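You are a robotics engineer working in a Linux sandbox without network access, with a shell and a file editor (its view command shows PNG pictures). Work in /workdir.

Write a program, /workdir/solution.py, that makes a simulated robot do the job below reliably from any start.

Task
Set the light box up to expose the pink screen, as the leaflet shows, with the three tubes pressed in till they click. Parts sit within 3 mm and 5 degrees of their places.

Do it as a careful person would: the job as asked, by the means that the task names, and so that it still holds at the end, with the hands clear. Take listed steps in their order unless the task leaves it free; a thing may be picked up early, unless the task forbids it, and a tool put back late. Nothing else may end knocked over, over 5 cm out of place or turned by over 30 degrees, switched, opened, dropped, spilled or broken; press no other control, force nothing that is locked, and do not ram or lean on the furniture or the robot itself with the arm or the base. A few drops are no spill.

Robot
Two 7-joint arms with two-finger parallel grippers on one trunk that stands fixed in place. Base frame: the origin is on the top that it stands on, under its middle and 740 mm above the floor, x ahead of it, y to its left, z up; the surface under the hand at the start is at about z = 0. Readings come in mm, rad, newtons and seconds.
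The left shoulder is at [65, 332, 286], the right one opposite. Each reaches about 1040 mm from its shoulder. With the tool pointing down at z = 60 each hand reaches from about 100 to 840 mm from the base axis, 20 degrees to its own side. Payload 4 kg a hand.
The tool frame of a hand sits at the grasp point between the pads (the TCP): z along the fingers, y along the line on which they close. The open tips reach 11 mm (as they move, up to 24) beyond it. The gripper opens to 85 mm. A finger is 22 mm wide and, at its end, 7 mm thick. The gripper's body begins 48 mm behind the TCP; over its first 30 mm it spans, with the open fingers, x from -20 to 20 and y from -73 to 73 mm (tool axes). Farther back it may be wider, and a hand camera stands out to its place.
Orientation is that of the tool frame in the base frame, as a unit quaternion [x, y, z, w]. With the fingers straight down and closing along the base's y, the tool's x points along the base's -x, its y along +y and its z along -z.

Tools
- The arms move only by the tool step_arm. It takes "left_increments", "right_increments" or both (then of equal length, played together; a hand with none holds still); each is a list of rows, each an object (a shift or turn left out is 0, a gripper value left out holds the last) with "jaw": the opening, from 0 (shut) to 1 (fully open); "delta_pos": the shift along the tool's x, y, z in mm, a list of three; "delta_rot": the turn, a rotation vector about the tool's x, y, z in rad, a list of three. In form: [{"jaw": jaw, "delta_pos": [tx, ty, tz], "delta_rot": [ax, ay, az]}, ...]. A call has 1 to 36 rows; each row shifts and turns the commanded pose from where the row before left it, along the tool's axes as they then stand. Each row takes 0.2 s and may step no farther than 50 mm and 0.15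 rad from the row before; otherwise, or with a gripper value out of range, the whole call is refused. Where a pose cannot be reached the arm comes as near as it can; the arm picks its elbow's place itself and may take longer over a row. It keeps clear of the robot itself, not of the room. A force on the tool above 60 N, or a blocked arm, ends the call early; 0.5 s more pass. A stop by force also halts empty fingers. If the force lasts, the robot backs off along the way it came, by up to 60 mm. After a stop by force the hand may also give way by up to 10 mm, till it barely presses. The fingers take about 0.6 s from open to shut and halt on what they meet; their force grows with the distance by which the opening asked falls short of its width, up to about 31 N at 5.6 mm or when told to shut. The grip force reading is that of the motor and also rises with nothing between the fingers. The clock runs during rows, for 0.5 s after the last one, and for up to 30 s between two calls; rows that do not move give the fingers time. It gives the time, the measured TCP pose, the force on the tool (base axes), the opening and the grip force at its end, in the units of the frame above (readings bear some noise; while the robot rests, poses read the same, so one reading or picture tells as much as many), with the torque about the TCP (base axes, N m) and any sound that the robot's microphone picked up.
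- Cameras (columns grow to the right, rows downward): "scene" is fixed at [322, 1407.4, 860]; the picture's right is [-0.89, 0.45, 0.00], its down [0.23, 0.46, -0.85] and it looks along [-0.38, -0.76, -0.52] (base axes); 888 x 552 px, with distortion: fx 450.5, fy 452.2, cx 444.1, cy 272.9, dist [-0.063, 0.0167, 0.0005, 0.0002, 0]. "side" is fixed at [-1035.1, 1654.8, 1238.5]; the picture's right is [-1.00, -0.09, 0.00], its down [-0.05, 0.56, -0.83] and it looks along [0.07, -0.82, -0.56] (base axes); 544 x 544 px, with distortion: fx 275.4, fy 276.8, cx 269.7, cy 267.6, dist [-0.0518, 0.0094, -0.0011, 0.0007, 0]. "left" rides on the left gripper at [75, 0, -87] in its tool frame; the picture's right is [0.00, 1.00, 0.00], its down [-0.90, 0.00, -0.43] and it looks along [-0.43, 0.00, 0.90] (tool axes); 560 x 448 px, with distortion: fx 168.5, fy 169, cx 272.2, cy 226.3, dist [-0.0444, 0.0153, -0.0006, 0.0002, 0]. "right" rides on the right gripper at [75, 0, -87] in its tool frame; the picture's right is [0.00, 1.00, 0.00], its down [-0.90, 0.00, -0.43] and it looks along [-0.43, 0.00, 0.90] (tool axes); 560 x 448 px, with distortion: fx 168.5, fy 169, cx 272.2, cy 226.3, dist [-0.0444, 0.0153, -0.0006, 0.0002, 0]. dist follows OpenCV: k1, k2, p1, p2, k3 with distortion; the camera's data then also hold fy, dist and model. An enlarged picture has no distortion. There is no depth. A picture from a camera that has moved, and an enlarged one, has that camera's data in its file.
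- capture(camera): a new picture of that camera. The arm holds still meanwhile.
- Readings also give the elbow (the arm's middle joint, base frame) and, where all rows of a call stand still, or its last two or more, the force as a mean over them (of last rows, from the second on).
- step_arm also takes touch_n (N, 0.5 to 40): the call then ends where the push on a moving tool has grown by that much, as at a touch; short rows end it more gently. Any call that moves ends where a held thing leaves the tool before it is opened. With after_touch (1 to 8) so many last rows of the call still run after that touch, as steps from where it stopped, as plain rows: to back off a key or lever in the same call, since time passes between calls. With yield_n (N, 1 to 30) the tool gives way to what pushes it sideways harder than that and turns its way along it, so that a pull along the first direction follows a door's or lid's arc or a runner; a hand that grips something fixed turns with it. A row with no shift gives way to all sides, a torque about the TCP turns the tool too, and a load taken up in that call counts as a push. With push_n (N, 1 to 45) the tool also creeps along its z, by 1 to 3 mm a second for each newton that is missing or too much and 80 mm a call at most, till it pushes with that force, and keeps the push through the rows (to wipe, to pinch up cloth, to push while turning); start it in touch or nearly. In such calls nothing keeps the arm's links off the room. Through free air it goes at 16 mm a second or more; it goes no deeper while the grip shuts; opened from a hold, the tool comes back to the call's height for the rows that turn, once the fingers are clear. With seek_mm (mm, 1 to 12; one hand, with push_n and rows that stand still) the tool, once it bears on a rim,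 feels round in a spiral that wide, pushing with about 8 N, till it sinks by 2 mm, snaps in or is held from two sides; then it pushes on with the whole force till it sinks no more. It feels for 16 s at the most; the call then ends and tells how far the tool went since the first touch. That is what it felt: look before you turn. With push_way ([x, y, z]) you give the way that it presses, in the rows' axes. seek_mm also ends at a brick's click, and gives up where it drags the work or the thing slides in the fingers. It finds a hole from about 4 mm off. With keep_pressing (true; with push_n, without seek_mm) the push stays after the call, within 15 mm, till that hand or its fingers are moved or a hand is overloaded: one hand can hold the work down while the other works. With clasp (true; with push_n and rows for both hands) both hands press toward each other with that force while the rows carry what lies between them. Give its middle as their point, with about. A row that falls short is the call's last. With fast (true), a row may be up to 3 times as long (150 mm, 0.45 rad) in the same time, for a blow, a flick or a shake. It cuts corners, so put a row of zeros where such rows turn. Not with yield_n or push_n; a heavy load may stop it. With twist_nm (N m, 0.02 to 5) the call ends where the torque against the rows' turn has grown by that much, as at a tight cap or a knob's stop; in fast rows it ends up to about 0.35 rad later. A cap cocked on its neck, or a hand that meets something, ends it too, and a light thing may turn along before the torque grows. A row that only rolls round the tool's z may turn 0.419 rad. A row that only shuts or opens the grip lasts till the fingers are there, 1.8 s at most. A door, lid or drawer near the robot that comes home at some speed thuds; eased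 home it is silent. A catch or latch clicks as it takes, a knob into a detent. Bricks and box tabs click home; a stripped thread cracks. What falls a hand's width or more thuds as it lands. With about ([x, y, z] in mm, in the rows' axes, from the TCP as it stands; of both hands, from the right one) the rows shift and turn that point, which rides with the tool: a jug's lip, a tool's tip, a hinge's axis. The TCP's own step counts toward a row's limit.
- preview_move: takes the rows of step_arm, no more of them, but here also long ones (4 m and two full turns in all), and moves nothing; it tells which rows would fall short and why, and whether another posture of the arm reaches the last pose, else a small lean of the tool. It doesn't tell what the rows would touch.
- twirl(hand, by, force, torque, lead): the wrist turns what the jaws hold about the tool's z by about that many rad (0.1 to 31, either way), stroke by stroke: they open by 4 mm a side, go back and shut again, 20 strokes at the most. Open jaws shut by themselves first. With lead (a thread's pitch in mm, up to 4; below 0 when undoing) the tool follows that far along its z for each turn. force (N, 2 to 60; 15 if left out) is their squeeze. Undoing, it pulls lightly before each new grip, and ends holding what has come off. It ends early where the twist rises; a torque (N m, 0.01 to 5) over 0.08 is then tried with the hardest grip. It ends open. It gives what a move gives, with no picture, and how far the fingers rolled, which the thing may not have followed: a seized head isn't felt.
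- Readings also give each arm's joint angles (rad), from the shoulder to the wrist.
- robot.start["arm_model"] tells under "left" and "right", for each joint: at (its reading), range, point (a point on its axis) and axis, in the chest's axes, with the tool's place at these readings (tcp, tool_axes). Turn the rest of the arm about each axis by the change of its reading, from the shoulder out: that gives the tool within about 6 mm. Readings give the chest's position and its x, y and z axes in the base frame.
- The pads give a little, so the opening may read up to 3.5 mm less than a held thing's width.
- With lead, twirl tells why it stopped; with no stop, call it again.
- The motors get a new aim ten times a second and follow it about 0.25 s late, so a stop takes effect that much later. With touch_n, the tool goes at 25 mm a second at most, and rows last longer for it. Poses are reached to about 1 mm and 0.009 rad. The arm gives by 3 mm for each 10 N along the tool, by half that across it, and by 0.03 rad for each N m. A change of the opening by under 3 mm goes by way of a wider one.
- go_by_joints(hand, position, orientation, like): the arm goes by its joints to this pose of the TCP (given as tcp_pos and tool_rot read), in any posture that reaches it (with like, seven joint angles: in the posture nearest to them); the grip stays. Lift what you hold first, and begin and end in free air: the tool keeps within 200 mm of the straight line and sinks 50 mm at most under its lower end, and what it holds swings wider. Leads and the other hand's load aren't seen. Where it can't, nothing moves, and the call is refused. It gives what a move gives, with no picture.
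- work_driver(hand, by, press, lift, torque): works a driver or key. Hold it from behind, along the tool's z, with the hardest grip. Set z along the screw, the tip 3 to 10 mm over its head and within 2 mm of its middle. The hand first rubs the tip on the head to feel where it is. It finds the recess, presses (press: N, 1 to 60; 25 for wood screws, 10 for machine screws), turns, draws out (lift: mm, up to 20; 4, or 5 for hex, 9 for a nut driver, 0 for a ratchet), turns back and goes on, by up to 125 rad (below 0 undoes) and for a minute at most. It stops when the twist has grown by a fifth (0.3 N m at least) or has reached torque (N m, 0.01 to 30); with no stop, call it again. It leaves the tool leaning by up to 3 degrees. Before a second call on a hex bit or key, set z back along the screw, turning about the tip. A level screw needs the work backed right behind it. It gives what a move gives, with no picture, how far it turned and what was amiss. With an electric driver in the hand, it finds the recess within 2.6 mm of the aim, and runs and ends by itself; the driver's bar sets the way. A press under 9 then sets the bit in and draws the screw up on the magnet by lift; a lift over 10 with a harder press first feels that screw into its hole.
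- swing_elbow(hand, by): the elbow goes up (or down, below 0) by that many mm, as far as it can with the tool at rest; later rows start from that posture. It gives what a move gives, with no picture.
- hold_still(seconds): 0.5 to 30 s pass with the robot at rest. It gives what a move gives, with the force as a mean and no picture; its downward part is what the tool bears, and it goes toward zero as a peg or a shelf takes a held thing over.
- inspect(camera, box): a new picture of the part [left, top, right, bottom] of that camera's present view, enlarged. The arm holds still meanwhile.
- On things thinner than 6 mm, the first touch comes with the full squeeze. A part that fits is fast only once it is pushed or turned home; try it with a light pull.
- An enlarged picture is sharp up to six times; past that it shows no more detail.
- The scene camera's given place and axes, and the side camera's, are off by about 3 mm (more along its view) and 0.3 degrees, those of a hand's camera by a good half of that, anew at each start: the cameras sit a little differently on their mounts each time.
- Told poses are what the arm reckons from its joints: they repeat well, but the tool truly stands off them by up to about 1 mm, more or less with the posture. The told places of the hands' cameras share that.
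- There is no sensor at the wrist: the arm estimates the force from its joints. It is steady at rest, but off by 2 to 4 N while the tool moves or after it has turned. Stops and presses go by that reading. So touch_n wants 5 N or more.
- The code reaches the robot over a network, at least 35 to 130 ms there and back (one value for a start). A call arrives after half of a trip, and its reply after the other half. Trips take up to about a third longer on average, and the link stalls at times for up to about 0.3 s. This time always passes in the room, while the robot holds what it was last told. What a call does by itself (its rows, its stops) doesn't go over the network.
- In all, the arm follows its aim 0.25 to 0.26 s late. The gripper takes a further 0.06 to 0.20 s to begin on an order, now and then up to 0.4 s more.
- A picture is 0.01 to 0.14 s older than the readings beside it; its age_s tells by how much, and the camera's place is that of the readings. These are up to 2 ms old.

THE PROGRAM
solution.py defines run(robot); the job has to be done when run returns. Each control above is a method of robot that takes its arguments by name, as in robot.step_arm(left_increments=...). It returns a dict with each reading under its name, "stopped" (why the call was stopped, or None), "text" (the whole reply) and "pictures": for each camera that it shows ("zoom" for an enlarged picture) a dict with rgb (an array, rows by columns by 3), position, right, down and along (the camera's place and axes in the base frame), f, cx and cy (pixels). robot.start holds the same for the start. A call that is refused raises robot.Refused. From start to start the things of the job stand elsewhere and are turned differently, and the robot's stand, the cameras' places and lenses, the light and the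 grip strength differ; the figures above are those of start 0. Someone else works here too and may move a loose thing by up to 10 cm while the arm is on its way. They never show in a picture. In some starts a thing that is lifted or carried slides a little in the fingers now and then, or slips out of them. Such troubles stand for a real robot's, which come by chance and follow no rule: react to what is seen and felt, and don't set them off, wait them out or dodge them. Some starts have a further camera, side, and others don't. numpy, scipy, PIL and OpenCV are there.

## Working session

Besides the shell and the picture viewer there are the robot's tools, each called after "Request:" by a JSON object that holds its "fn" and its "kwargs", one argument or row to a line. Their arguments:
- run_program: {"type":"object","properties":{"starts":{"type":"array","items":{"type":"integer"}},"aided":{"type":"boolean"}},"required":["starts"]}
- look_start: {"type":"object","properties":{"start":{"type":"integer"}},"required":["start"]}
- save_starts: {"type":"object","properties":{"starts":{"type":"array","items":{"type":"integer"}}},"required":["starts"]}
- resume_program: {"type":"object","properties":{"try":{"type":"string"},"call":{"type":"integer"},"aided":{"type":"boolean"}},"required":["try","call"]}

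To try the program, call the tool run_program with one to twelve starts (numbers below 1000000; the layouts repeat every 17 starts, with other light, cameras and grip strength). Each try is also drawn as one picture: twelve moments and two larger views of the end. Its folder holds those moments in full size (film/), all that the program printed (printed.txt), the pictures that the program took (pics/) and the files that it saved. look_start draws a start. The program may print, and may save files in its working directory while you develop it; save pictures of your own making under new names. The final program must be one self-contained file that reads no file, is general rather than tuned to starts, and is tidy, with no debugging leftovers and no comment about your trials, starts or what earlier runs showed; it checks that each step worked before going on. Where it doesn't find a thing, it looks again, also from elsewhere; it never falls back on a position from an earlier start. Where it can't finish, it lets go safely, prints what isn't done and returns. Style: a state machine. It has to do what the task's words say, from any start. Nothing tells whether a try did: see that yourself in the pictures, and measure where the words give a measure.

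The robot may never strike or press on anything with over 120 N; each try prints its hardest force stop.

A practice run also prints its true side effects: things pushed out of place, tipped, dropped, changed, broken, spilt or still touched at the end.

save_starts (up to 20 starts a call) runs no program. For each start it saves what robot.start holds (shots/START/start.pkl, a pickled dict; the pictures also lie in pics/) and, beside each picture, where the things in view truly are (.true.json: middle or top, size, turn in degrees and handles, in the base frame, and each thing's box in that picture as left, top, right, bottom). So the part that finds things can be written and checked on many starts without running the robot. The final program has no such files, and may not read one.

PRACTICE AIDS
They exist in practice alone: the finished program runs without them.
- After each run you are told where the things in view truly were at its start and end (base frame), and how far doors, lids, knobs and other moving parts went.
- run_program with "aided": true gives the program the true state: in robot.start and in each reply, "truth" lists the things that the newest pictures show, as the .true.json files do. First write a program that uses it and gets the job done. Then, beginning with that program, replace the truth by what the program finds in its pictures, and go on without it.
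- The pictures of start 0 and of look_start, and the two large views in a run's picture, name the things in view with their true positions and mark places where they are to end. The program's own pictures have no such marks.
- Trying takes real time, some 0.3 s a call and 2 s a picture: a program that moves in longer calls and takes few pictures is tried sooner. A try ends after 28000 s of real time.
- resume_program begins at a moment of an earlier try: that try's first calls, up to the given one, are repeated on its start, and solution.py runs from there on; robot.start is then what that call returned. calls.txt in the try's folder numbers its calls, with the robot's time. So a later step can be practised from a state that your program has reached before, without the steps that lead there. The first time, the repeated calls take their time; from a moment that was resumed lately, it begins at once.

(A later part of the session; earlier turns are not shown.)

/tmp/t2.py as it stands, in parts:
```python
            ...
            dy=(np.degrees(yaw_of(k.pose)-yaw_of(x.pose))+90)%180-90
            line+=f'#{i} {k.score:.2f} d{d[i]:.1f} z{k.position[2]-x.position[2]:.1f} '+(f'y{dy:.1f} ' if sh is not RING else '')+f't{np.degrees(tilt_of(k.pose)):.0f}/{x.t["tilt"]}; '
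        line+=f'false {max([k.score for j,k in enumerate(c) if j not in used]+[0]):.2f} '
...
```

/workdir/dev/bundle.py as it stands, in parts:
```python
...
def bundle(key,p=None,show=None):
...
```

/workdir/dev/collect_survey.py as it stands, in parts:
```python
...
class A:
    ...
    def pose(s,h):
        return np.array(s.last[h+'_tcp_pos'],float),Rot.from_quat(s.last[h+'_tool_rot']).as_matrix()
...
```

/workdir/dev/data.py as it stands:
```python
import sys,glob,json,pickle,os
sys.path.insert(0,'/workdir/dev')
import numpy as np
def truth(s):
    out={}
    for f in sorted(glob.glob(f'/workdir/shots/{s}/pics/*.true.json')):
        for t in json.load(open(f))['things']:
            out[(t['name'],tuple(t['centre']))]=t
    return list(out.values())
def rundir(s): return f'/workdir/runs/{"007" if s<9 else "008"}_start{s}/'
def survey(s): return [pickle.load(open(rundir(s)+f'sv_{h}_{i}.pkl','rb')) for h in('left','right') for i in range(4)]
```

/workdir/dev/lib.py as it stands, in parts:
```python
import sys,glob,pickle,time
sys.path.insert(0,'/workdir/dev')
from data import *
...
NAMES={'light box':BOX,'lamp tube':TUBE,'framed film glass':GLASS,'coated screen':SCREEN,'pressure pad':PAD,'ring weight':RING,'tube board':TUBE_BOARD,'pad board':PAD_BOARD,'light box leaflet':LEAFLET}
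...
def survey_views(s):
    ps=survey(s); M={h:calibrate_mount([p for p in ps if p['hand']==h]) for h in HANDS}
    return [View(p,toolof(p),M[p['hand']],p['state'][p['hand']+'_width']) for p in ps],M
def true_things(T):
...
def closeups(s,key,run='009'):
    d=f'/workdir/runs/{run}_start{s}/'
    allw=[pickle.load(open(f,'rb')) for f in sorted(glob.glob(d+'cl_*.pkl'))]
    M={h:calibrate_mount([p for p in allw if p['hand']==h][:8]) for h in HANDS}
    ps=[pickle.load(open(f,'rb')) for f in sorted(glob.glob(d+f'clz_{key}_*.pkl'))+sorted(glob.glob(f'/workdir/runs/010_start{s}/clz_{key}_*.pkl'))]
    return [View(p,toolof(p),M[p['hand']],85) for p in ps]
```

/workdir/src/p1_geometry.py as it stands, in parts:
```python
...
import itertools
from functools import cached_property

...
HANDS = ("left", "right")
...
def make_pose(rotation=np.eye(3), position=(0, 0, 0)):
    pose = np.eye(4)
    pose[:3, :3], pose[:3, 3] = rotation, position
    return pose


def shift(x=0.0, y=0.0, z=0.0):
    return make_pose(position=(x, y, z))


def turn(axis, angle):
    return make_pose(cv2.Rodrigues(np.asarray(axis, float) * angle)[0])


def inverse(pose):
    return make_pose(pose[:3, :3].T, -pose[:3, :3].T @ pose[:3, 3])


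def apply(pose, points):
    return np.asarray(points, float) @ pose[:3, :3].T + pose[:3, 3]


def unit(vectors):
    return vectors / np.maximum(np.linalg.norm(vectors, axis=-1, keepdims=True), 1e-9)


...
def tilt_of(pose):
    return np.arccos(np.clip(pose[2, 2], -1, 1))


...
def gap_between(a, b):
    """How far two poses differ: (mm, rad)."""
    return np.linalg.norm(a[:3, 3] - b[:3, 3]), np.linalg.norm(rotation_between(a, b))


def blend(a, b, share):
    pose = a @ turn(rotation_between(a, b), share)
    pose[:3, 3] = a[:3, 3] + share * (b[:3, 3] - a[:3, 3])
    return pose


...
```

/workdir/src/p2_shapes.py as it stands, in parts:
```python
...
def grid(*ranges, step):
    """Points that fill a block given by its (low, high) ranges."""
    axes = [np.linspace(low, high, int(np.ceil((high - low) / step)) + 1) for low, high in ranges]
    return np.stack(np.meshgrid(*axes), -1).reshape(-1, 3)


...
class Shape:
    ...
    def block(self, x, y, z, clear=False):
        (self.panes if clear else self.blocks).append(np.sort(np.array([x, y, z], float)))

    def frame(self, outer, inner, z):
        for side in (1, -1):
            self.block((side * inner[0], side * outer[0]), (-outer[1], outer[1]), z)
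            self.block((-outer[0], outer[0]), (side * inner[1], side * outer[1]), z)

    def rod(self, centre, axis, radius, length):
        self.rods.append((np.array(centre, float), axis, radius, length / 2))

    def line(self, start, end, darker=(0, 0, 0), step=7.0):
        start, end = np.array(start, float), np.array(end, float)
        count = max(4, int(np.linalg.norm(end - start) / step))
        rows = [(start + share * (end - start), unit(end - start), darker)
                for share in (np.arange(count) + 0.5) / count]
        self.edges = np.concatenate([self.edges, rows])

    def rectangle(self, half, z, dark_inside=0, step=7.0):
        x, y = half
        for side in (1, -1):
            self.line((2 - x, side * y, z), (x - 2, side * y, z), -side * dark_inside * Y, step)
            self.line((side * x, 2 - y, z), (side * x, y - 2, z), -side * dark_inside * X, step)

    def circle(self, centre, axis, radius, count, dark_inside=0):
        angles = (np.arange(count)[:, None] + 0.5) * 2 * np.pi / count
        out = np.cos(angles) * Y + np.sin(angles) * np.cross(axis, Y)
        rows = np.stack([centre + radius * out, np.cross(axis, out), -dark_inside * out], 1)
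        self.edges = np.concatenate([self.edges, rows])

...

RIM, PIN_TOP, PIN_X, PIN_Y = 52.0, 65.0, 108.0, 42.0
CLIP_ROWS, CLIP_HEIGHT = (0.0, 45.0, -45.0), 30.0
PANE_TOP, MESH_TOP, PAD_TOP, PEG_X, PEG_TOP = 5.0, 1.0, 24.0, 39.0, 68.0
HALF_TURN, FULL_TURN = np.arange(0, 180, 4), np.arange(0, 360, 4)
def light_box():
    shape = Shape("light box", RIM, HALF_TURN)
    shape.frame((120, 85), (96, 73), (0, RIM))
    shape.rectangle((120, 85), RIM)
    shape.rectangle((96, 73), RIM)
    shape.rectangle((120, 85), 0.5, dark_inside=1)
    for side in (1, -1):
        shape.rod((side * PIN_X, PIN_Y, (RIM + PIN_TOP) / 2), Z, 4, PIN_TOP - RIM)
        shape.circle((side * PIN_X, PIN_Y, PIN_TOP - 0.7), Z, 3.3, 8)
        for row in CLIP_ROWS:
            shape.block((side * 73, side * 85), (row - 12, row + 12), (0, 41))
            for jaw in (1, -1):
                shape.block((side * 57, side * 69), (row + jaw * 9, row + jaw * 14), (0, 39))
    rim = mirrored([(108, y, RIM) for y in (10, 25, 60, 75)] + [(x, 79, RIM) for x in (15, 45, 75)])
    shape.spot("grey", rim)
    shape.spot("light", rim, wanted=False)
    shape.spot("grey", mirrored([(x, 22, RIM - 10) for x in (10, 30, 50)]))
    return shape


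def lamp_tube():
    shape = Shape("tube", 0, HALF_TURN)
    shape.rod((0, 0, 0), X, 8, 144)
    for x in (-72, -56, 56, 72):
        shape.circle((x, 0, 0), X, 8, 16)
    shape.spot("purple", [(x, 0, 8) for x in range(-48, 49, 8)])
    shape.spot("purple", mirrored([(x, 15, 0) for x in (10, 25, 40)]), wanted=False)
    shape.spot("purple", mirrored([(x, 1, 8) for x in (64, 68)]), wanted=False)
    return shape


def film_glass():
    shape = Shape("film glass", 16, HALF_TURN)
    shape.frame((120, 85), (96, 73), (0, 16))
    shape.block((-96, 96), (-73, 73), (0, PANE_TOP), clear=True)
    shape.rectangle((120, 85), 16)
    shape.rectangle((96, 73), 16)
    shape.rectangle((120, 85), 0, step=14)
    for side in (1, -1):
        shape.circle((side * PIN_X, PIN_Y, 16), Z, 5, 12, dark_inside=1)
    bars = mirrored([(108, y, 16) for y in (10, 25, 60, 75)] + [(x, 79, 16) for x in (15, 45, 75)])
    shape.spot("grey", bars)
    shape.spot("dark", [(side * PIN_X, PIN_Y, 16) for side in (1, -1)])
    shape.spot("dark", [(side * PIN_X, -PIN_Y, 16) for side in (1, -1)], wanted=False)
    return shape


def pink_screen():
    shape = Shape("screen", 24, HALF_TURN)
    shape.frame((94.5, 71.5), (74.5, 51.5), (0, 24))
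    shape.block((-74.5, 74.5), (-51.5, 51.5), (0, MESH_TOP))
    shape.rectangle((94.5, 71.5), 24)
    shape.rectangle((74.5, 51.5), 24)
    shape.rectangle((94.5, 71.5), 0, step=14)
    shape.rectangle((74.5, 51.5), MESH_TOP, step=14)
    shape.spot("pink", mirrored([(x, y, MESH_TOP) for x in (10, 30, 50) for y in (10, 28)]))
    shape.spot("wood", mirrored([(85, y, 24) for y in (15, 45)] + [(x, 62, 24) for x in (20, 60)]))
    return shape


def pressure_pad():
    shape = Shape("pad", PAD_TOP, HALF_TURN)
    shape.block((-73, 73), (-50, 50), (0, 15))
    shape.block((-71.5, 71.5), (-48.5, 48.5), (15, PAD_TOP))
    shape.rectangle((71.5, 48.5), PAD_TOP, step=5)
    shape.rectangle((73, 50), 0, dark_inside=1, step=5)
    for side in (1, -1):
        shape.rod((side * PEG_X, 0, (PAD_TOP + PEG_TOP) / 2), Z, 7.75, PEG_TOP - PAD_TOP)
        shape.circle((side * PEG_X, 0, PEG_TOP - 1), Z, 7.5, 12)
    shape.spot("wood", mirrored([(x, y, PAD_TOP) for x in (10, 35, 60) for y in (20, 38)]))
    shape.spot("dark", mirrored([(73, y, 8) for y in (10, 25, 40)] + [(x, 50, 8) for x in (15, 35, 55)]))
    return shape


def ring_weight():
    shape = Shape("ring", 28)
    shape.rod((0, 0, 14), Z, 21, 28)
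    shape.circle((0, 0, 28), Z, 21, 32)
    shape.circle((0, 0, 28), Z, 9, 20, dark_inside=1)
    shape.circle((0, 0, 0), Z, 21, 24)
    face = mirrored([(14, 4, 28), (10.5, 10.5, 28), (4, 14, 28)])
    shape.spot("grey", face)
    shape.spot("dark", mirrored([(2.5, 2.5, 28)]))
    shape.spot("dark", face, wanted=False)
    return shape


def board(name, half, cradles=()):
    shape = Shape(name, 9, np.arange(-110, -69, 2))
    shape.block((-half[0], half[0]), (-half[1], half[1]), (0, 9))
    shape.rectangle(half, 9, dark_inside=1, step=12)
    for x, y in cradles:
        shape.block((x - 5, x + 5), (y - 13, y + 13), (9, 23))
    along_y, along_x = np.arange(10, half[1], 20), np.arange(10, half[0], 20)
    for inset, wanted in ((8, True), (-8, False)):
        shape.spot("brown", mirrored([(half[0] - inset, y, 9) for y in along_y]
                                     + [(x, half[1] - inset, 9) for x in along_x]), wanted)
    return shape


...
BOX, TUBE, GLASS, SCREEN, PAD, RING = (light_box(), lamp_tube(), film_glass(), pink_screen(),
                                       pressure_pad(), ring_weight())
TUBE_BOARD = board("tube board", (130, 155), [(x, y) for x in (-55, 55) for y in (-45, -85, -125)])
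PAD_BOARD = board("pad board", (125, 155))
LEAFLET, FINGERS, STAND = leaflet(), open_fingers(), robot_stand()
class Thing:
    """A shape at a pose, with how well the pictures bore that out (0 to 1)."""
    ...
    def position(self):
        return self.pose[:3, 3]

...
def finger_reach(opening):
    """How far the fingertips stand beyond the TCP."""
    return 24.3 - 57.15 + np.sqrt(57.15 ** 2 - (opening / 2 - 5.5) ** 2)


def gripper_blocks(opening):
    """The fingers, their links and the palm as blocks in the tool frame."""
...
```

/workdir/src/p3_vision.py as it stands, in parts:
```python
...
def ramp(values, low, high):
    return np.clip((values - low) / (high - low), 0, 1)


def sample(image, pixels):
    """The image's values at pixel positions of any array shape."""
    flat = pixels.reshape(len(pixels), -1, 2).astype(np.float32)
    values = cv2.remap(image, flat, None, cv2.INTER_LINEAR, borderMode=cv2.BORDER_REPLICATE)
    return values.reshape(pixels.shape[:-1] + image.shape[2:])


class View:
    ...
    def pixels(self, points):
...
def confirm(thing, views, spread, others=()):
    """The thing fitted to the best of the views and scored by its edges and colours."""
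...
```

View /tmp/a.png

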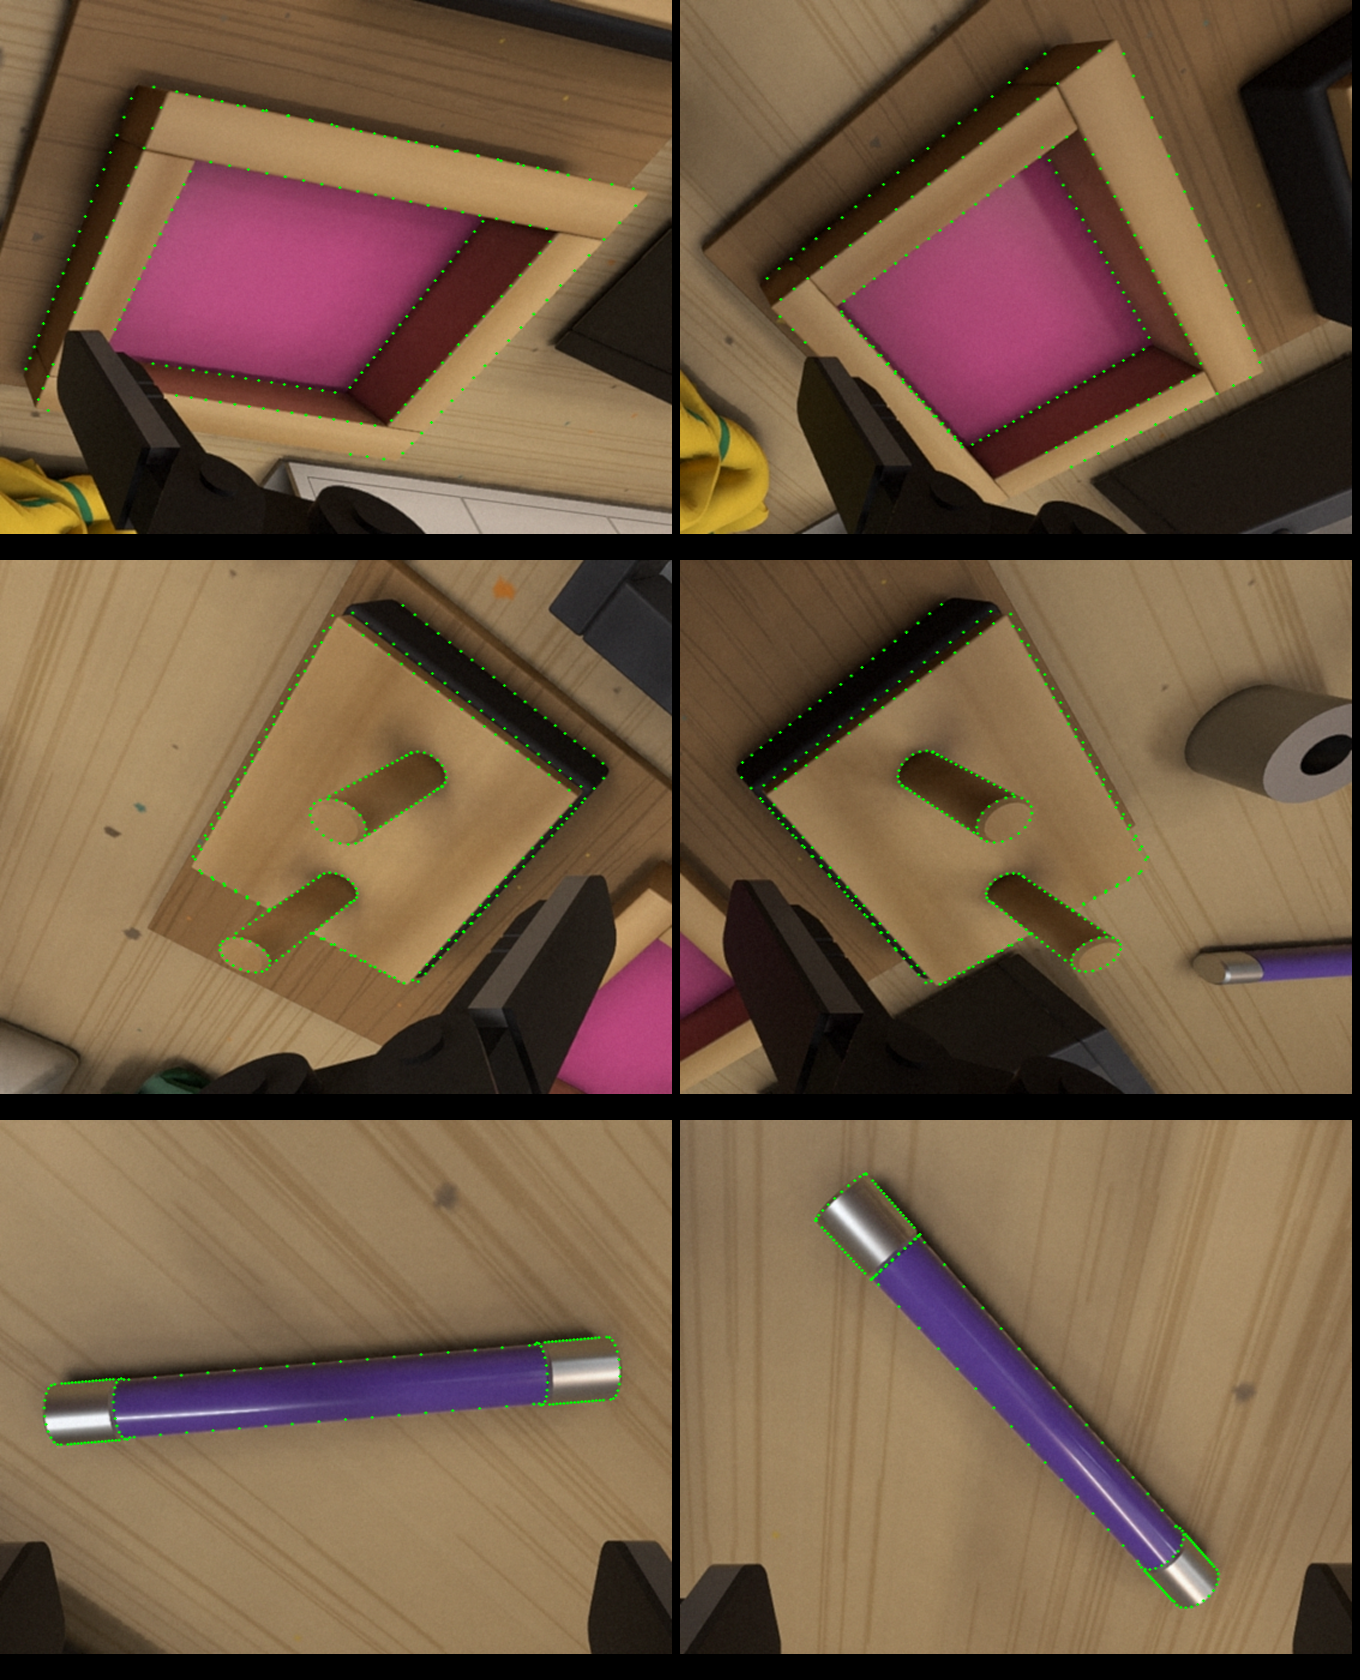

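```bash
cd /workdir && python - <<'E'
s=open('src/p2_shapes.py').read()
s=s.replace("52.0, 65.0, 108.0, 42.0","52.0, 65.0, 108.0, 40.0").replace("(0.0, 45.0, -45.0)","(0.0, 44.0, -44.0)").replace("5.0, 1.0, 24.0, 39.0, 68.0","5.0, 1.0, 28.0, 38.0, 68.0")
s=s.replace("""    shape.frame((120, 85), (96, 73), (0, RIM))
    shape.rectangle((120, 85), RIM)
    shape.rectangle((96, 73), RIM)
""","""    shape.frame((120, 85), (96.6, 73.6), (0, RIM - 0.4))
    shape.rectangle((120, 85), RIM - 0.4)
    shape.rectangle((96.8, 73.8), RIM - 0.4)
""")
s=s.replace("(RIM + PIN_TOP) / 2), Z, 4, PIN_TOP - RIM)","(RIM + PIN_TOP - 1) / 2), Z, 3.9, PIN_TOP - 1 - RIM)").replace("PIN_TOP - 0.7), Z, 3.3, 8)","PIN_TOP - 1), Z, 3.7, 8)")
s=s.replace("(row - 12, row + 12), (0, 41))","(row - 11, row + 11), (0, 43))")
s=s.replace("""    shape.rod((0, 0, 0), X, 8, 144)
    for x in (-72, -56, 56, 72):
        shape.circle((x, 0, 0), X, 8, 16)
""","""    shape.rod((0, 0, 0), X, 7.5, 108)
    for side in (1, -1):
        shape.rod((side * 62.7, 0, 0), X, 8, 17.6)
        shape.circle((side * 53.8, 0, 0), X, 7.9, 16)
        shape.circle((side * 71.6, 0, 0), X, 7.9, 16)
""")
s=s.replace("""    shape.rectangle((120, 85), 16)
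    shape.rectangle((96, 73), 16)
""","""    shape.rectangle((120, 84.8), 16)
    shape.rectangle((95.9, 73), 16)
""").replace("PIN_Y, 16), Z, 5, 12,","PIN_Y, 16), Z, 4.5, 12,")
s=s.replace("""    shape.rectangle((74.5, 51.5), 24)
    shape.rectangle((94.5, 71.5), 0, step=14)
    shape.rectangle((74.5, 51.5), MESH_TOP, step=14)""","""    shape.rectangle((74.8, 51.8), 24)
    shape.rectangle((94.5, 71.5), 1, step=14)
    shape.rectangle((74.5, 51.5), MESH_TOP + 0.7, step=14)""")
s=s.replace("""    shape.block((-73, 73), (-50, 50), (0, 15))
    shape.block((-71.5, 71.5), (-48.5, 48.5), (15, PAD_TOP))
    shape.rectangle((71.5, 48.5), PAD_TOP, step=5)
    shape.rectangle((73, 50), 0, dark_inside=1, step=5)
""","""    shape.block((-72.6, 72.6), (-49.6, 49.6), (2, 20))
    shape.block((-70, 70), (-47, 47), (0, PAD_TOP))
    shape.rectangle((70, 47), PAD_TOP, step=5)
    shape.rectangle((72.6, 49.6), 2, dark_inside=1, step=10)
""").replace("""(PAD_TOP + PEG_TOP) / 2), Z, 7.75, PEG_TOP - PAD_TOP)""","""(PAD_TOP + PEG_TOP - 1) / 2), Z, 7.7, PEG_TOP - 1 - PAD_TOP)""").replace("PEG_TOP - 1), Z, 7.5, 12)","PEG_TOP - 1), Z, 7.8, 16)")
s=s.replace("(73, y, 8) for y in (10, 25, 40)] + [(x, 50, 8)","(73, y, 12) for y in (10, 25, 40)] + [(x, 50, 12)")
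s=s.replace("(0, 0, 28), Z, 9, 20,","(0, 0, 28), Z, 8.6, 20,")
open('src/p2_shapes.py','w').write(s)
E
cat > /tmp/t4.py <<'E'
import sys; sys.path.insert(0,'/workdir/dev')
from lib import *
V=closeups(3,'board'); th=[t for t in true_things(truth(3)) if t.shape is TUBE_BOARD][0]; print(len(V),th.position)
ims=[]
for z in(9,23):
    xs=np.arange(-80,80,.25); ys=np.arange(-20,-155,-.25); P=apply(th.pose,np.stack(np.meshgrid(xs,ys,[z]),-1)[:,:,0])
    im=np.mean([sample(v.rgb,v.pixels(P)) for v in V[:4]],0)[:,:,::-1]; im=np.clip(im*1.5,0,255).astype(np.uint8).copy()
    for g in range(-80,80,20): cv2.line(im,((g+80)*4,0),((g+80)*4,8),(0,255,0)); cv2.putText(im,str(g),((g+80)*4,22),0,.4,(0,255,0))
    for g in range(-20,-155,-10): cv2.line(im,(0,(-20-g)*4),(640,(-20-g)*4),(0,160,0)); cv2.putText(im,str(g),(10,(-20-g)*4),0,.4,(0,255,0))
    ims.append(im)
cv2.imwrite('/tmp/a.png',np.hstack(ims))
E
python /tmp/t4.py
```

```text
4 [366. 380.   0.]
```

View /tmp/a.png

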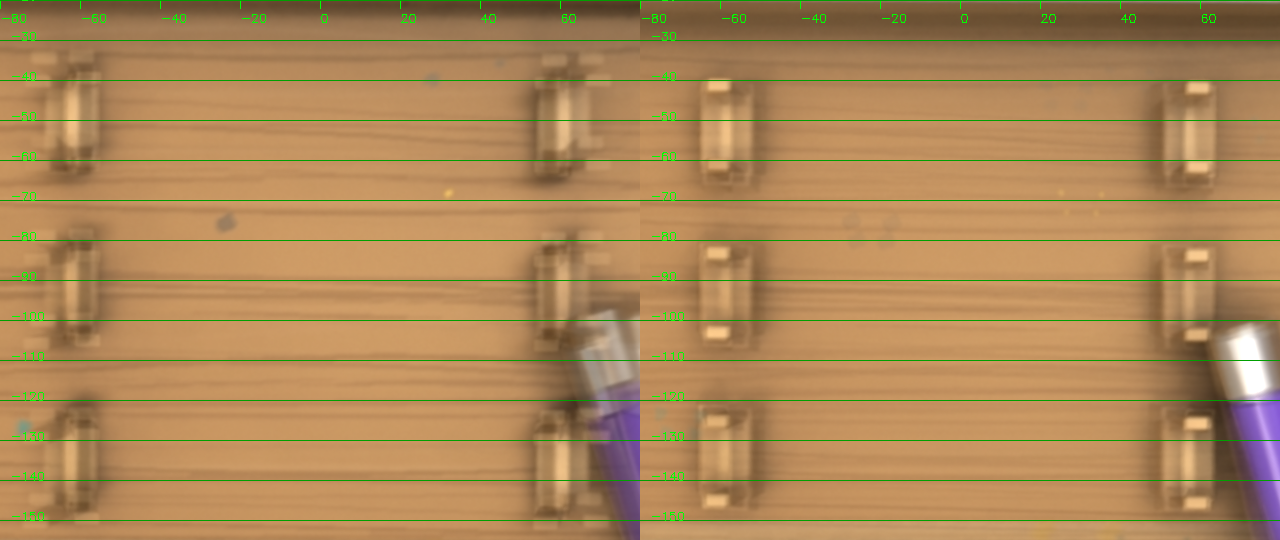

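```bash
cd /workdir && python - <<'E'
s=open('src/p2_shapes.py').read()
s=s.replace("""        shape.block((x - 5, x + 5), (y - 13, y + 13), (9, 23))
""","""        shape.block((x - 3, x + 3), (y - 11.5, y + 11.5), (9, 12))
        for side in (1, -1):
            shape.block((x - 3, x + 3), (y + side * 8.5, y + side * 11.5), (9, 23))
""").replace("for x in (-55, 55) for y in (-45, -85, -125)","for x in (-60, 60) for y in (-51.5, -93.5, -135.5)")
open('src/p2_shapes.py','w').write(s)
s=open('/tmp/t2.py').read()
s=s.replace("""f't{np.degrees(tilt_of(k.pose)):.0f}/{x.t["tilt"]}; '""","""(f't{np.degrees(tilt_of(k.pose)):.0f}/{x.t["tilt"]}; ' if sh is not TUBE else f't{abs(np.degrees(k.pose[2,0])):.0f}/{np.degrees((x.t["foot_top_z"][1]-x.t["foot_top_z"][0]-16)/144):.0f}; ')""")
open('/tmp/t2.py','w').write(s)
E
python /tmp/t2.py tube,pad | sed 's/([0-9.,]*s)//g'; grep -h -o '"name": "lamp tube", "centre": \[219[^}]*' shots/0/pics/*.true.json | head -1
```

```text
 0 | tube #1 0.75 d0.6 z-0.2 y0.1 t0/0; #0 0.74 d0.6 z-1.1 y0.3 t0/0; #2 0.71 d1.2 z0.6 y-0.1 t0/1; false 0.48 | pad #0 0.54 d1.1 z-0.6 y0.2 t1/0; false 0.19 
 1 | tube #2 0.70 d0.9 z0.3 y0.0 t0/1; #0 0.75 d0.7 z-0.2 y0.2 t0/0; #1 0.69 d1.5 z0.9 y0.3 t5/5; false 0.52 | pad #0 0.54 d3.1 z-0.7 y-0.5 t3/4; false 0.24 
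 2 | tube #1 0.64 d0.3 z-0.3 y0.7 t0/0; #0 0.74 d0.3 z-0.0 y-0.1 t0/0; #2 0.53 d0.5 z-1.8 y-1.5 t0/0; false 0.49 | pad #0 0.46 d0.6 z-1.5 y-0.7 t2/0; false 0.19 
 3 | tube #2 0.62 d0.3 z2.4 y-0.8 t6/7; #0 0.72 d0.5 z-0.9 y-0.2 t0/0; #1 0.66 d1.3 z0.3 y0.2 t1/0; false 0.49 | pad #0 0.47 d0.8 z0.3 y-0.5 t1/0; false 0.16 
 4 | tube #2 0.60 d1.7 z-2.3 y-0.8 t0/0; #0 0.68 d1.4 z-1.1 y0.6 t0/0; #1 0.69 d0.7 z-0.4 y0.2 t1/0; false 0.46 | pad #0 0.61 d2.8 z-2.6 y-0.7 t4/4; false 0.21 
 5 | tube #1 0.65 d0.6 z-1.8 y1.0 t0/0; #2 0.63 d0.9 z-1.6 y0.2 t0/0; #4 0.73 d0.8 z-1.4 y-0.5 t0/0; false 0.50 | pad #0 0.49 d2.3 z-1.3 y0.6 t1/0; false 0.10 
 6 | tube #1 0.65 d2.3 z0.1 y-0.4 t0/0; #2 0.57 d0.6 z3.6 y0.5 t4/5; #0 0.66 d1.8 z-0.7 y-0.3 t1/0; false 0.40 | pad #0 0.47 d1.6 z-1.7 y-0.2 t2/4; false 0.23 
 7 | tube #0 0.71 d0.8 z-2.8 y-0.3 t0/0; #1 0.71 d0.8 z-2.4 y-0.1 t4/5; #2 0.49 d0.5 z1.8 y0.4 t2/1; false 0.50 | pad #0 0.62 d1.0 z-0.0 y0.2 t1/0; false 0.20 
 8 | tube #0 0.70 d0.9 z-2.1 y-0.0 t0/0; #1 0.66 d0.5 z-1.2 y0.3 t1/0; #2 0.60 d1.6 z-2.7 y-0.2 t0/1; false 0.46 | pad #0 0.40 d3.2 z-2.5 y-0.0 t2/5; false 0.17 
 9 | tube #1 0.64 d2.1 z-2.6 y-0.3 t0/1; #2 0.71 d0.5 z-0.2 y0.1 t0/0; #0 0.72 d1.2 z-1.4 y-0.0 t0/0; false 0.51 | pad #0 0.51 d1.0 z-2.2 y0.4 t1/0; false 0.20 
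10 | tube #2 0.54 d0.8 z1.9 y-0.5 t5/2; #0 0.52 d2.0 z-7.7 y1.3 t5/0; #1 0.61 d0.6 z0.8 y0.4 t3/6; false 0.48 | pad #0 0.46 d0.3 z-3.3 y0.1 t2/0; false 0.18 
11 | tube #1 0.70 d0.4 z-0.2 y1.0 t0/0; #0 0.74 d0.9 z-1.8 y-0.2 t0/1; #2 0.61 d1.0 z-1.8 y-0.9 t0/0; false 0.51 | pad #0 0.57 d1.1 z-2.6 y-0.2 t2/0; false 0.23 
12 | tube #1 0.70 d0.6 z-1.0 y0.5 t3/4; #2 0.64 d0.5 z0.5 y-0.1 t6/7; #0 0.74 d1.1 z-2.0 y0.6 t1/0; false 0.51 | pad #0 0.54 d1.4 z-1.0 y0.2 t0/0; false 0.25 
13 | tube #0 0.69 d0.8 z-2.1 y0.4 t0/0; #2 0.53 d0.9 z3.1 y0.0 t5/1; #1 0.66 d1.3 z-1.8 y-0.2 t0/1; false 0.47 | pad #0 0.45 d1.1 z-0.2 y-0.4 t1/0; false 0.08 
14 | tube #1 0.64 d1.3 z0.4 y-0.3 t4/5; #0 0.62 d1.0 z-0.4 y0.4 t1/0; #2 0.53 d0.6 z-1.4 y-1.2 t0/0; false 0.42 | pad #0 0.45 d1.4 z-2.9 y-0.0 t4/5; false 0.18 
15 | tube #0 0.55 d0.4 z-0.6 y0.6 t4/5; #2 0.62 d0.9 z-1.6 y0.0 t2/4; #1 0.68 d0.8 z-0.8 y0.3 t0/0; false 0.48 | pad #0 0.45 d2.6 z-2.8 y0.3 t3/7; false 0.20 
16 | tube #2 0.57 d0.8 z-2.6 y-0.6 t0/0; #1 0.69 d1.2 z-1.7 y0.3 t4/4; #0 0.62 d0.7 z-0.8 y0.5 t0/0; false 0.48 | pad #0 0.52 d2.4 z-1.7 y-0.1 t4/4; false 0.26 
"name": "lamp tube", "centre": [219.0, 374.0, 17.0], "size": [144.0, 16.0, 16.0], "yaw": 148.0, "tilt": 9, "foot_top_z": [7.0, 26.0], "box": [250, 44, 298, 129]
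```

```bash
cd /workdir && python - <<'E'
import pickle
s=pickle.load(open('shots/0/start.pkl','rb'))
for h in('left','right'): print([j['range'] for j in s['arm_model'][h]['joints']] if 'joints' in s['arm_model'][h] else s['arm_model'][h])
print([k for k in s])
E
grep -n -i -B1 -A1 "snap" runs/005_start0/printed.txt | cut -c1-400 | head -20; head -12 runs/005_start0/calls.txt | cut -c1-200; grep -rh -i -A6 "preview" runs/00[2-6]*/printed.txt | head -20
```

```text
{'at': [1.12696, 0.30491, 1.63014, 1.7647, -0.30857, 1.40255, -2.58187], 'range': [[-3.05433, 3.05433], [-2.19911, 2.19911], [-3.05433, 3.05433], [0.03491, 2.53073], [-3.05433, 3.05433], [-2.04204, 2.04204], [-3.05433, 3.05433]], 'point': [[60.0, 330.0, -128.3], [64.9, 332.3, 0.0], [97.7, 278.0, 200.7], [127.8, 215.7, 399.5], [305.0, 319.3, 362.9], [393.6, 374.6, 345.3], [393.9, 374.5, 177.8]], 'axis': [[0.0, 0.0, -1.0], [0.9031, 0.4294, 0.0], [0.1289, -0.2711, 0.9539], [-0.4624, 0.8345, 0.2997], [0.836, 0.5229, -0.1664], [-0.5303, 0.8478, 0.0001], [0.0008, 0.0007, -1.0]], 'slides': [False, False, False, False, False, False, False], 'tcp': [394.0, 374.6, 35.8], 'tool_axes': [[-1.0, 0.0007, -0.0008], [0.0007, 1.0, 0.0007], [0.0008, 0.0007, -1.0]]}
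{'at': [0.77196, 0.27524, 0.0391, 1.38003, -0.01065, 1.48632, 2.40908], 'range': [[-3.05433, 3.05433], [-2.19911, 2.19911], [-3.05433, 3.05433], [0.03491, 2.53073], [-3.05433, 3.05433], [-2.04204, 2.04204], [-3.05433, 3.05433]], 'point': [[60.0, -330.0, -128.3], [63.7, -333.9, 0.0], [109.2, -298.5, 202.5], [145.9, -253.9, 404.9], [295.9, -110.2, 387.3], [374.2, -39.4, 378.3], [374.1, -39.2, 210.9]], 'axis': [[0.0, 0.0, 1.0], [-0.6975, 0.7165, 0.0], [-0.1947, -0.1896, -0.9624], [-0.6701, 0.7422, -0.0106], [-0.7402, -0.6671, 0.0842], [-0.6695, 0.7429, 0.0001], [-0.0001, -0.0002, 1.0]], 'slides': [False, False, False, False, False, False, False], 'tcp': [374.1, -39.2, 68.8], 'tool_axes': [[-1.0, -0.0009, -0.0001], [-0.0009, 1.0, 0.0002], [0.0001, 0.0002, -1.0]]}
['stopped', 'text', 't', 'left_tcp_pos', 'left_tool_rot', 'left_contact_force', 'left_wrist_torque', 'left_width', 'left_grip_force', 'left_joint angles', 'left_elbow', 'right_tcp_pos', 'right_tool_rot', 'right_contact_force', 'right_wrist_torque', 'right_width', 'right_grip_force', 'right_joint angles', 'right_elbow', 'chest position', 'chest axes', 'pictures', 'arm_model']
15-small 20.4 [360.5, 65.2, 64.6] F [1.5, 0.1, -1.5] M [-0.01, 0.33, -0.14] w 15.0 31.3 None []
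16:touch 22.1 [360.7, 66.0, 48.5] F [-0.7, 0.7, 1.4] M [0.04, -0.23, -0.03] w 15.0 30.7 stopped in row 5 (right hand): the force on the tool changed by as much as was asked; the commanded pose now lies on the row's line, as far along as the tool got ['heard: snap', "stopped in row 5 (right hand): the force on the tool changed by as much as was asked; the commanded pose now lies on the row's line, 
17-press 23.2 [360.7, 66.0, 48.5] F [0.5, 2.4, 4.0] M [0.0, -0.21, 0.01] w 15.0 31.5 None []
1 1.4 s step_arm
2 3.7 s step_arm
3 4.8 s hold_still
4 4.8 s capture
5 6.8 s step_arm
6 8.0 s step_arm
7 9.3 s step_arm
8 10.3 s hold_still
9 10.4 s capture
10 13.6 s step_arm
11 14.6 s step_arm
12 15.7 s hold_still
```

```bash
cd /workdir && cat > src/p4_planning.py <<'E'


# ---------------------------------------------------------------- reach and clearance

def posture(hand, tool):
    """The arm's joint angles for that tool pose with the elbow up, or None if out of reach."""
    side = 1 if hand == "left" else -1
    wrist = apply(tool, -309.5 * Z) - (60, side * 330, 286)
    span, heading = np.linalg.norm(wrist), np.arctan2(wrist[1], wrist[0])
    if not 255 < span < 718:
        return None
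    elbow = np.arccos((span ** 2 - 420 ** 2 - 314 ** 2) / (2 * 420 * 314))
    shoulder = np.arccos(wrist[2] / span) - np.arctan2(314 * np.sin(elbow), 420 + 314 * np.cos(elbow))
    rest = (turn(Z, heading) @ turn(Y, shoulder + elbow))[:3, :3].T @ tool[:3, :3]
    return np.array([-side * heading, shoulder, 0, elbow, side * np.arctan2(rest[1, 2], rest[0, 2]),
                     np.arccos(rest[2, 2].clip(-1, 1)), side * np.arctan2(-rest[2, 1], rest[2, 0])])


def strain(hand, tool):
    """How awkward that pose is for the arm: 0 with all joints free, infinite at their limits."""
    joints = posture(hand, tool)
    if joints is None:
        return np.inf
    nearness = np.array([ramp(abs(joints[0]), 1.7, 2.6), ramp(joints[3], 2.25, 2.5), ramp(joints[3], 0.9, 0.3),
                         ramp(abs(joints[4]), 1.0, 2.4), ramp(joints[5], 0.45, 0.12), ramp(joints[5], 1.7, 2.0),
                         ramp(abs(joints[6]), 2.3, 2.85)])
    return np.inf if nearness.max() >= 1 else 2 * (nearness ** 2).sum()


@lru_cache(maxsize=64)
def hand_points(opening):
    """Points all over the hand and wrist in the tool frame, and the room that each needs."""
    tip = finger_reach(opening)
    camera_parts = [((-56, -33), (-17, 17), (-122, -85)), ((40, 99), (-20, 20), (-140, -82)),
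                    ((0, 80), (-46, 46), (-165, -140))]
    points = np.concatenate([grid(*block, step=4.5 if block[2][1] > tip - 10 else 13)
                             for block in gripper_blocks(opening) + camera_parts])
    wrist = -np.arange(125, 340, 20)[:, None] * Z
    room = np.r_[np.minimum(0.8 + 0.05 * (tip - points[:, 2]), 6), np.full(len(wrist), 48)]
    return np.r_[points, wrist], room


def room_around(points, things, needed=0.0):
    """The least room that these points have to spare over the table and beside the things."""
    gaps = [points[:, 2]] + [thing.distance(points) for thing in things]
    return float((np.min(gaps, 0) - needed).min())


def hand_room(tool, opening, things):
    points, room = hand_points(round(opening))
    return room_around(apply(tool, points), things, room)


def raised(pose, height):
    return shift(z=height) @ pose


def backed_off(tool, distance):
    return tool @ shift(z=-distance)


def sweep(start, goal, long_way, timing, bulge):
    """Poses from start to goal; the tool turns about the vertical the short or the long way."""
    *_, z, w = Rotation.from_matrix(goal[:3, :3] @ start[:3, :3].T).as_quat(canonical=True)
    yaw = 2 * np.arctan2(z, w)
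    yaw -= np.copysign(2 * np.pi, yaw) * long_way
    unturned = turn(Z, -yaw) @ goal
    distance, angle = gap_between(start, goal)
    poses = []
    for share in np.linspace(0, 1, int(max((distance + bulge) / 20, max(angle, abs(yaw)) / 0.1)) + 2):
        turned = np.interp(share, (0, 0.5, 1), (0, timing, 1))
        pose = turn(Z, yaw * turned) @ blend(start, unturned, turned)
        pose[:3, 3] = start[:3, 3] + share * (goal[:3, 3] - start[:3, 3]) + bulge * np.sin(np.pi * share) * X
        poses.append(pose)
    return poses


def route(hand, start, goal, opening, things, load=None, lowest=0.0):
    """Poses that lead the hand to goal well clear of all things, or None.

    load is the held thing in the tool frame; the TCP travels no lower than lowest.
    """
    def room(tool):
        spare = hand_room(tool, opening, things)
        return spare if load is None else min(spare, room_around(apply(tool @ load.pose, load.shape.skin), things))

    wanted = min(12.0, room(start) - 0.5, room(goal) - 0.5)
    levels = sorted({max(lowest, min(start[2, 3], goal[2, 3]) + extra) for extra in (0, 25, 50, 80, 120, 170, 230)})
    for level, bulge, timing, long_way in itertools.product(levels, (0, 80, 170, -70), (0.5, 0.1, 0.9), (0, 1)):
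        ends = [raised(pose, max(0, level - pose[2, 3])) for pose in (start, goal)]
        poses = sweep(*ends, long_way, timing, bulge)
        limit_free = all(strain(hand, pose) < np.inf for pose in poses[2:])
        if limit_free and all(room(pose) > wanted for pose in poses[1:]):
            return poses + [goal]
    return None


# ---------------------------------------------------------------- grips

Grip = namedtuple("Grip", "cost pose width opening")
Plan = namedtuple("Plan", "cost hand grip goal")
HOVER = 70.0


def grip_at(cost, point, yaw, depth, width, gap, pitch=0, roll=0):
    """A grip whose fingertips end depth beyond a point of the part; angles in degrees."""
    pose = (shift(*point) @ turn(Z, np.radians(yaw)) @ turn(Y, np.radians(180 + pitch)) @ turn(X, np.radians(roll))
            @ shift(z=depth - finger_reach(width)))
    return Grip(cost + (pitch / 16) ** 2 + (roll / 10) ** 2, pose, width, width + 2 * gap)


def deepest(depth, pitch):
    """The depth at which a leaning fingertip's lower corner goes that deep."""
    return (depth - 11 * abs(np.sin(np.radians(pitch)))) / np.cos(np.radians(pitch))


@lru_cache(maxsize=None)
def grips_for(shape):
    """The ways to hold a part, the best first."""
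    gaps = ((8, 0), (3.5, 1))
    if shape is TUBE:
        grips = [grip_at((x / 22) ** 2 + 0.8 * (5.5 - depth) + extra, (x, 0, 0), yaw, deepest(depth, pitch), 15, gap, pitch, roll)
                 for x in (0, 12, -12, 24, -24, 38, -38, 52, -52, 64, -64) for yaw in (0, 180) for depth in (5.5, 3)
                 for pitch in (0, 12, -12, 24, -24, 38, -38) for roll in (0, 12, -12) for gap, extra in gaps]
    elif shape is RING:
        grips = [grip_at(0.2 * (11 - depth) + extra, (0, 0, 17), yaw, deepest(depth, pitch), 42, gap, pitch)
                 for yaw in range(0, 360, 15) for depth in (11, 4) for pitch in (0, 15, -15, 30, -30, 45, -45)
                 for gap, extra in gaps]
    elif shape is PAD:
        grips = [grip_at(0.3 * (1 - side * np.cos(np.radians(yaw))) + extra, (side * PEG_X, 0, PEG_TOP - 15), yaw,
                         deepest(17, pitch), 15.4, gap, pitch)
                 for side in (1, -1) for yaw in range(0, 360, 30) for pitch in (0, 15, -15, 30, -30) for gap, extra in gaps]
    else:
        bar, width, depth = (79, 12, 9.7) if shape is GLASS else (61.5, 20, 11.3)
        grips = [grip_at((x / 12) ** 2 + extra + 0.5 * (shape is GLASS and side < 0), (x, side * bar, shape.top), yaw,
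                         deepest(depth, pitch), width, gap, pitch)
                 for side in (1, -1) for yaw in (0, 180) for x in (0, 12, -12, 25, -25)
                 for pitch in (0, 12, -12, 24, -24) for gap, extra in gaps]
    return sorted(grips, key=lambda grip: grip.cost)


def rolled_upright(pose, down=-Z):
    """A tube's pose rolled about its length so that its z is as opposed to down as it can be."""
    side = unit(np.cross(pose[:3, 0], down))
    return make_pose(np.stack([pose[:3, 0], side, np.cross(pose[:3, 0], side)], 1), pose[:3, 3])


def alike_poses(shape, pose):
    """The poses in which the part lies just as it does at pose."""
    yaws = range(0, 360, 30) if shape is RING else (0,) if shape in (GLASS, BOX) else (0, 180)
    return [pose @ turn(Z, np.radians(yaw)) for yaw in yaws]


def tool_for(shape, goal, grip_pose):
    """The tool's pose that brings a part held so to goal; a tube is rolled till the tool stands upright."""
    if shape is TUBE:
        goal = goal @ inverse(rolled_upright(np.eye(4), grip_pose[:3, 2]))
    return goal @ grip_pose


def visit_cost(hand, tool, opening, things, rises):
    """How awkward it is to come to that tool pose and to leave it; infinite if the hand cannot."""
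    poses = [tool, backed_off(tool, HOVER), raised(tool, rises)]
    cost = max(strain(hand, pose) for pose in poses)
    if cost == np.inf:
        return cost
    for pose in poses + [raised(tool, rises / 2)]:
        if hand_room(pose, opening, things) < 0:
            return np.inf
    beside = min(hand_room(raised(tool, 2) @ shift(*way), opening, things) for way in (2 * X + 2 * Y, -2 * X - 2 * Y))
    return cost + 1.5 * (beside < 0)


def best_goal(hand, shape, grip, goals, things):
    """The cheapest of the (cost, pose) goals for a part held in that grip, with its cost."""
    best = (np.inf, None)
    for cost, goal in goals:
        if cost < best[0]:
            cost += visit_cost(hand, tool_for(shape, goal, grip.pose), grip.width + 8, things, HOVER)
            best = min(best, (cost, goal), key=lambda pair: pair[0])
    return best


def plan_move(part, goals, others, hands=HANDS, shunned=()):
    """The best hand, grip and goal for moving the part to one of the (cost, pose) goals, or None.

    Tool poses near the shunned ones, at which gripping has gone wrong, cost more.
    """
    best = Plan(np.inf, None, None, None)
    for grip in grips_for(part.shape):
        if grip.cost >= best.cost:
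            break
        tool = part.pose @ grip.pose
        shun = sum(2.0 for pose in shunned for distance, angle in [gap_between(tool, pose)] if distance < 15 and angle < 0.35)
        for hand in hands:
            cost = grip.cost + shun + visit_cost(hand, tool, grip.opening, [part, *others], 40)
            if cost < best.cost:
                extra, goal = best_goal(hand, part.shape, grip, goals, others)
                best = min(best, Plan(cost + extra, hand, grip, goal), key=lambda plan: plan.cost)
    return best if best.hand else None
E
sed -i 's/^from functools import cached_property$/from collections import namedtuple\nfrom functools import cached_property, lru_cache/' src/p1_geometry.py
cat >> dev/lib.py <<'E'
def detect_all(views):
    SP={BOX:(3,3,1.5,0.5,0.5,2),TUBE:(3,3,4,0,4,3),GLASS:(3,3,4,1.5,1.5,2),SCREEN:(3,3,4,2,2,2),PAD:(3,3,4,3,3,3),RING:(3,3,4,10,10,0),TUBE_BOARD:(4,4,.5,.1,.1,2),PAD_BOARD:(4,4,.5,.1,.1,2),LEAFLET:(8,8,.5,.1,.1,2)}
    return SP
def world(s):
    f=f'/tmp/world{s}.pkl'
    if not os.path.exists(f):
        views,M=survey_views(s); SP=detect_all(views); out=[]
        for t in true_things(truth(s)):
            k=confirm(t,views,SP[t.shape]); p=k.pose
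            if t.shape is TUBE: p=rolled_upright(p); p[2,3]=max(p[2,3],8)
            else:
                if t.t['tilt']==0: p=t.pose
            out.append((t.t['name'],p))
        pickle.dump(out,open(f,'wb'))
    return [Thing(NAMES[n],p) for n,p in pickle.load(open(f,'rb'))]+[Thing(STAND,np.eye(4))]
E
cat > /tmp/t5.py <<'E'
import sys; sys.path.insert(0,'/workdir/dev')
from lib import *
np.set_printoptions(suppress=True)
def gd(g):
    p=g.pose; z=p[:3,2]; return f'at{(p[:3,3]+z*24).round().astype(int).tolist()} lean{np.degrees(np.arccos(-z[2])):.0f} o{g.opening-g.width:.0f}'
for s in range(17):
    W=world(s); box=[t for t in W if t.shape is BOX][0]; line=f'{s:2d} '
    G={TUBE:[box.pose@shift(0,44,30)],GLASS:[box.pose@shift(z=52)],SCREEN:[box.pose@shift(z=57)],PAD:[box.pose@shift(z=58)],RING:[box.pose@shift(38,0,86)]}
    for sh in G:
        for t in [t for t in W if t.shape is sh]:
            t0=time.time(); o=[x for x in W if x is not t]
            goals=[(0,p) for g in G[sh] for p in alike_poses(sh,g)]
            pl=plan_move(t,goals,o)
            if pl is None or pl.cost>1.6:
                line+=f'\n     {sh.name}{t.position[:2].round()} '+(f'{pl.hand[0]} c{pl.cost:.1f} {gd(pl.grip)}' if pl else 'NONE')+f' {time.time()-t0:.1f}s'
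                if pl is None:
                    p2=plan_move(t,[(0,shift(300,y,300 if 0 else 100)@turn(Z,a)) for y in(-100,100) for a in np.arange(0,6.2,.8)],o); line+=' any: '+(f'{p2.hand[0]} c{p2.cost:.1f} {gd(p2.grip)}' if p2 else 'NONE')
            else: line+=f'{pl.hand[0]}{pl.cost:.1f} '
            if sh is not TUBE and sh is not RING: t.pose=G[sh][0]
    print(line,flush=True)
E
python /tmp/t5.py
```

```text
 0 r0.0 r0.0 r1.3 l0.0 r0.0 l0.0 l0.0 l0.0 
 1 r0.0 r0.0 
     tube[158. 399.] r c2.1 at[-1, 1, -3] lean17 o16 0.0sl0.5 r0.0 l0.0 l0.9 r0.4 
 2 r0.0 l0.1 l0.6 l0.0 r0.0 l0.0 l0.9 
     ring[ 205. -446.] l c3.5 at[-1, -4, 10] lean30 o16 0.1s
 3 r0.0 r0.0 
     tube[146. 375.] l c9.2 at[-15, 0, 4] lean38 o16 0.7sl0.0 r0.0 l0.0 l0.0 l0.0 
 4 r0.6 
     tube[170. 372.] r c4.2 at[0, 0, 0] lean17 o16 0.2s
     tube[234. 111.] r c3.4 at[0, -1, -3] lean12 o16 0.4sl0.0 r0.0 l0.0 
     ring[  74. -249.] l c3.5 at[-2, 4, 10] lean30 o16 0.3sl0.0 
 5 r0.6 r0.1 r0.0 l0.0 r0.0 l0.0 l0.0 r1.0 
 6 r0.0 
     tube[142. 534.] l c1.7 at[1, 0, -3] lean12 o16 0.1s
     tube[484. 217.] l c6.8 at[-12, 0, 0] lean17 o7 1.5sl0.0 l0.0 l0.0 l0.0 l1.1 
 7 r0.0 r0.0 
     tube[412.  96.] NONE 5.2s any: l c8.1 at[52, 0, 0] lean12 o16l0.0 r0.0 l0.0 l0.0 r1.1 
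 8 
     tube[220. 126.] r c3.4 at[0, -1, -3] lean12 o16 0.4sr0.6 r0.3 l0.0 r0.0 l0.0 l0.0 r0.0 
 9 r1.3 r0.0 
     tube[141. 484.] l c2.5 at[0, 0, -1] lean24 o16 0.0sl0.0 r0.0 l0.0 l0.0 l0.0 
10 
     tube[375. 308.] NONE 2.6s any: NONEl1.2 
     tube[181. 463.] l c2.8 at[1, -1, -3] lean17 o16 0.1sl0.0 r0.0 l0.0 r0.0 l0.0 
11 
     tube[158. 315.] r c4.5 at[-24, 0, -1] lean24 o16 0.3sr0.0 r0.0 l0.0 r0.0 l0.0 
     ring[ 140. -420.] r c4.2 at[-1, 4, 10] lean30 o16 0.2sl0.0 
12 r0.3 r0.1 r0.0 l0.0 r0.0 l0.0 l0.0 l0.0 
13 r0.0 
     tube[321. 101.] NONE 5.2s any: r c11.0 at[64, 0, 0] lean12 o16r1.0 l0.0 r0.0 l0.0 r0.5 l0.9 
14 r0.0 r0.8 r0.6 l0.0 r0.0 l0.0 l0.0 l0.9 
15 
     tube[170. 526.] l c1.7 at[11, 0, -3] lean12 o16 0.0sl0.6 
     tube[153. 330.] r c8.7 at[38, 1, -3] lean12 o16 0.7sl0.0 r0.0 r0.0 l0.0 l0.0 
16 r0.3 r0.0 
     tube[174. 344.] r c5.3 at[12, 0, 0] lean17 o7 0.4sl0.0 r0.0 l0.0 l0.9 r0.9 
```

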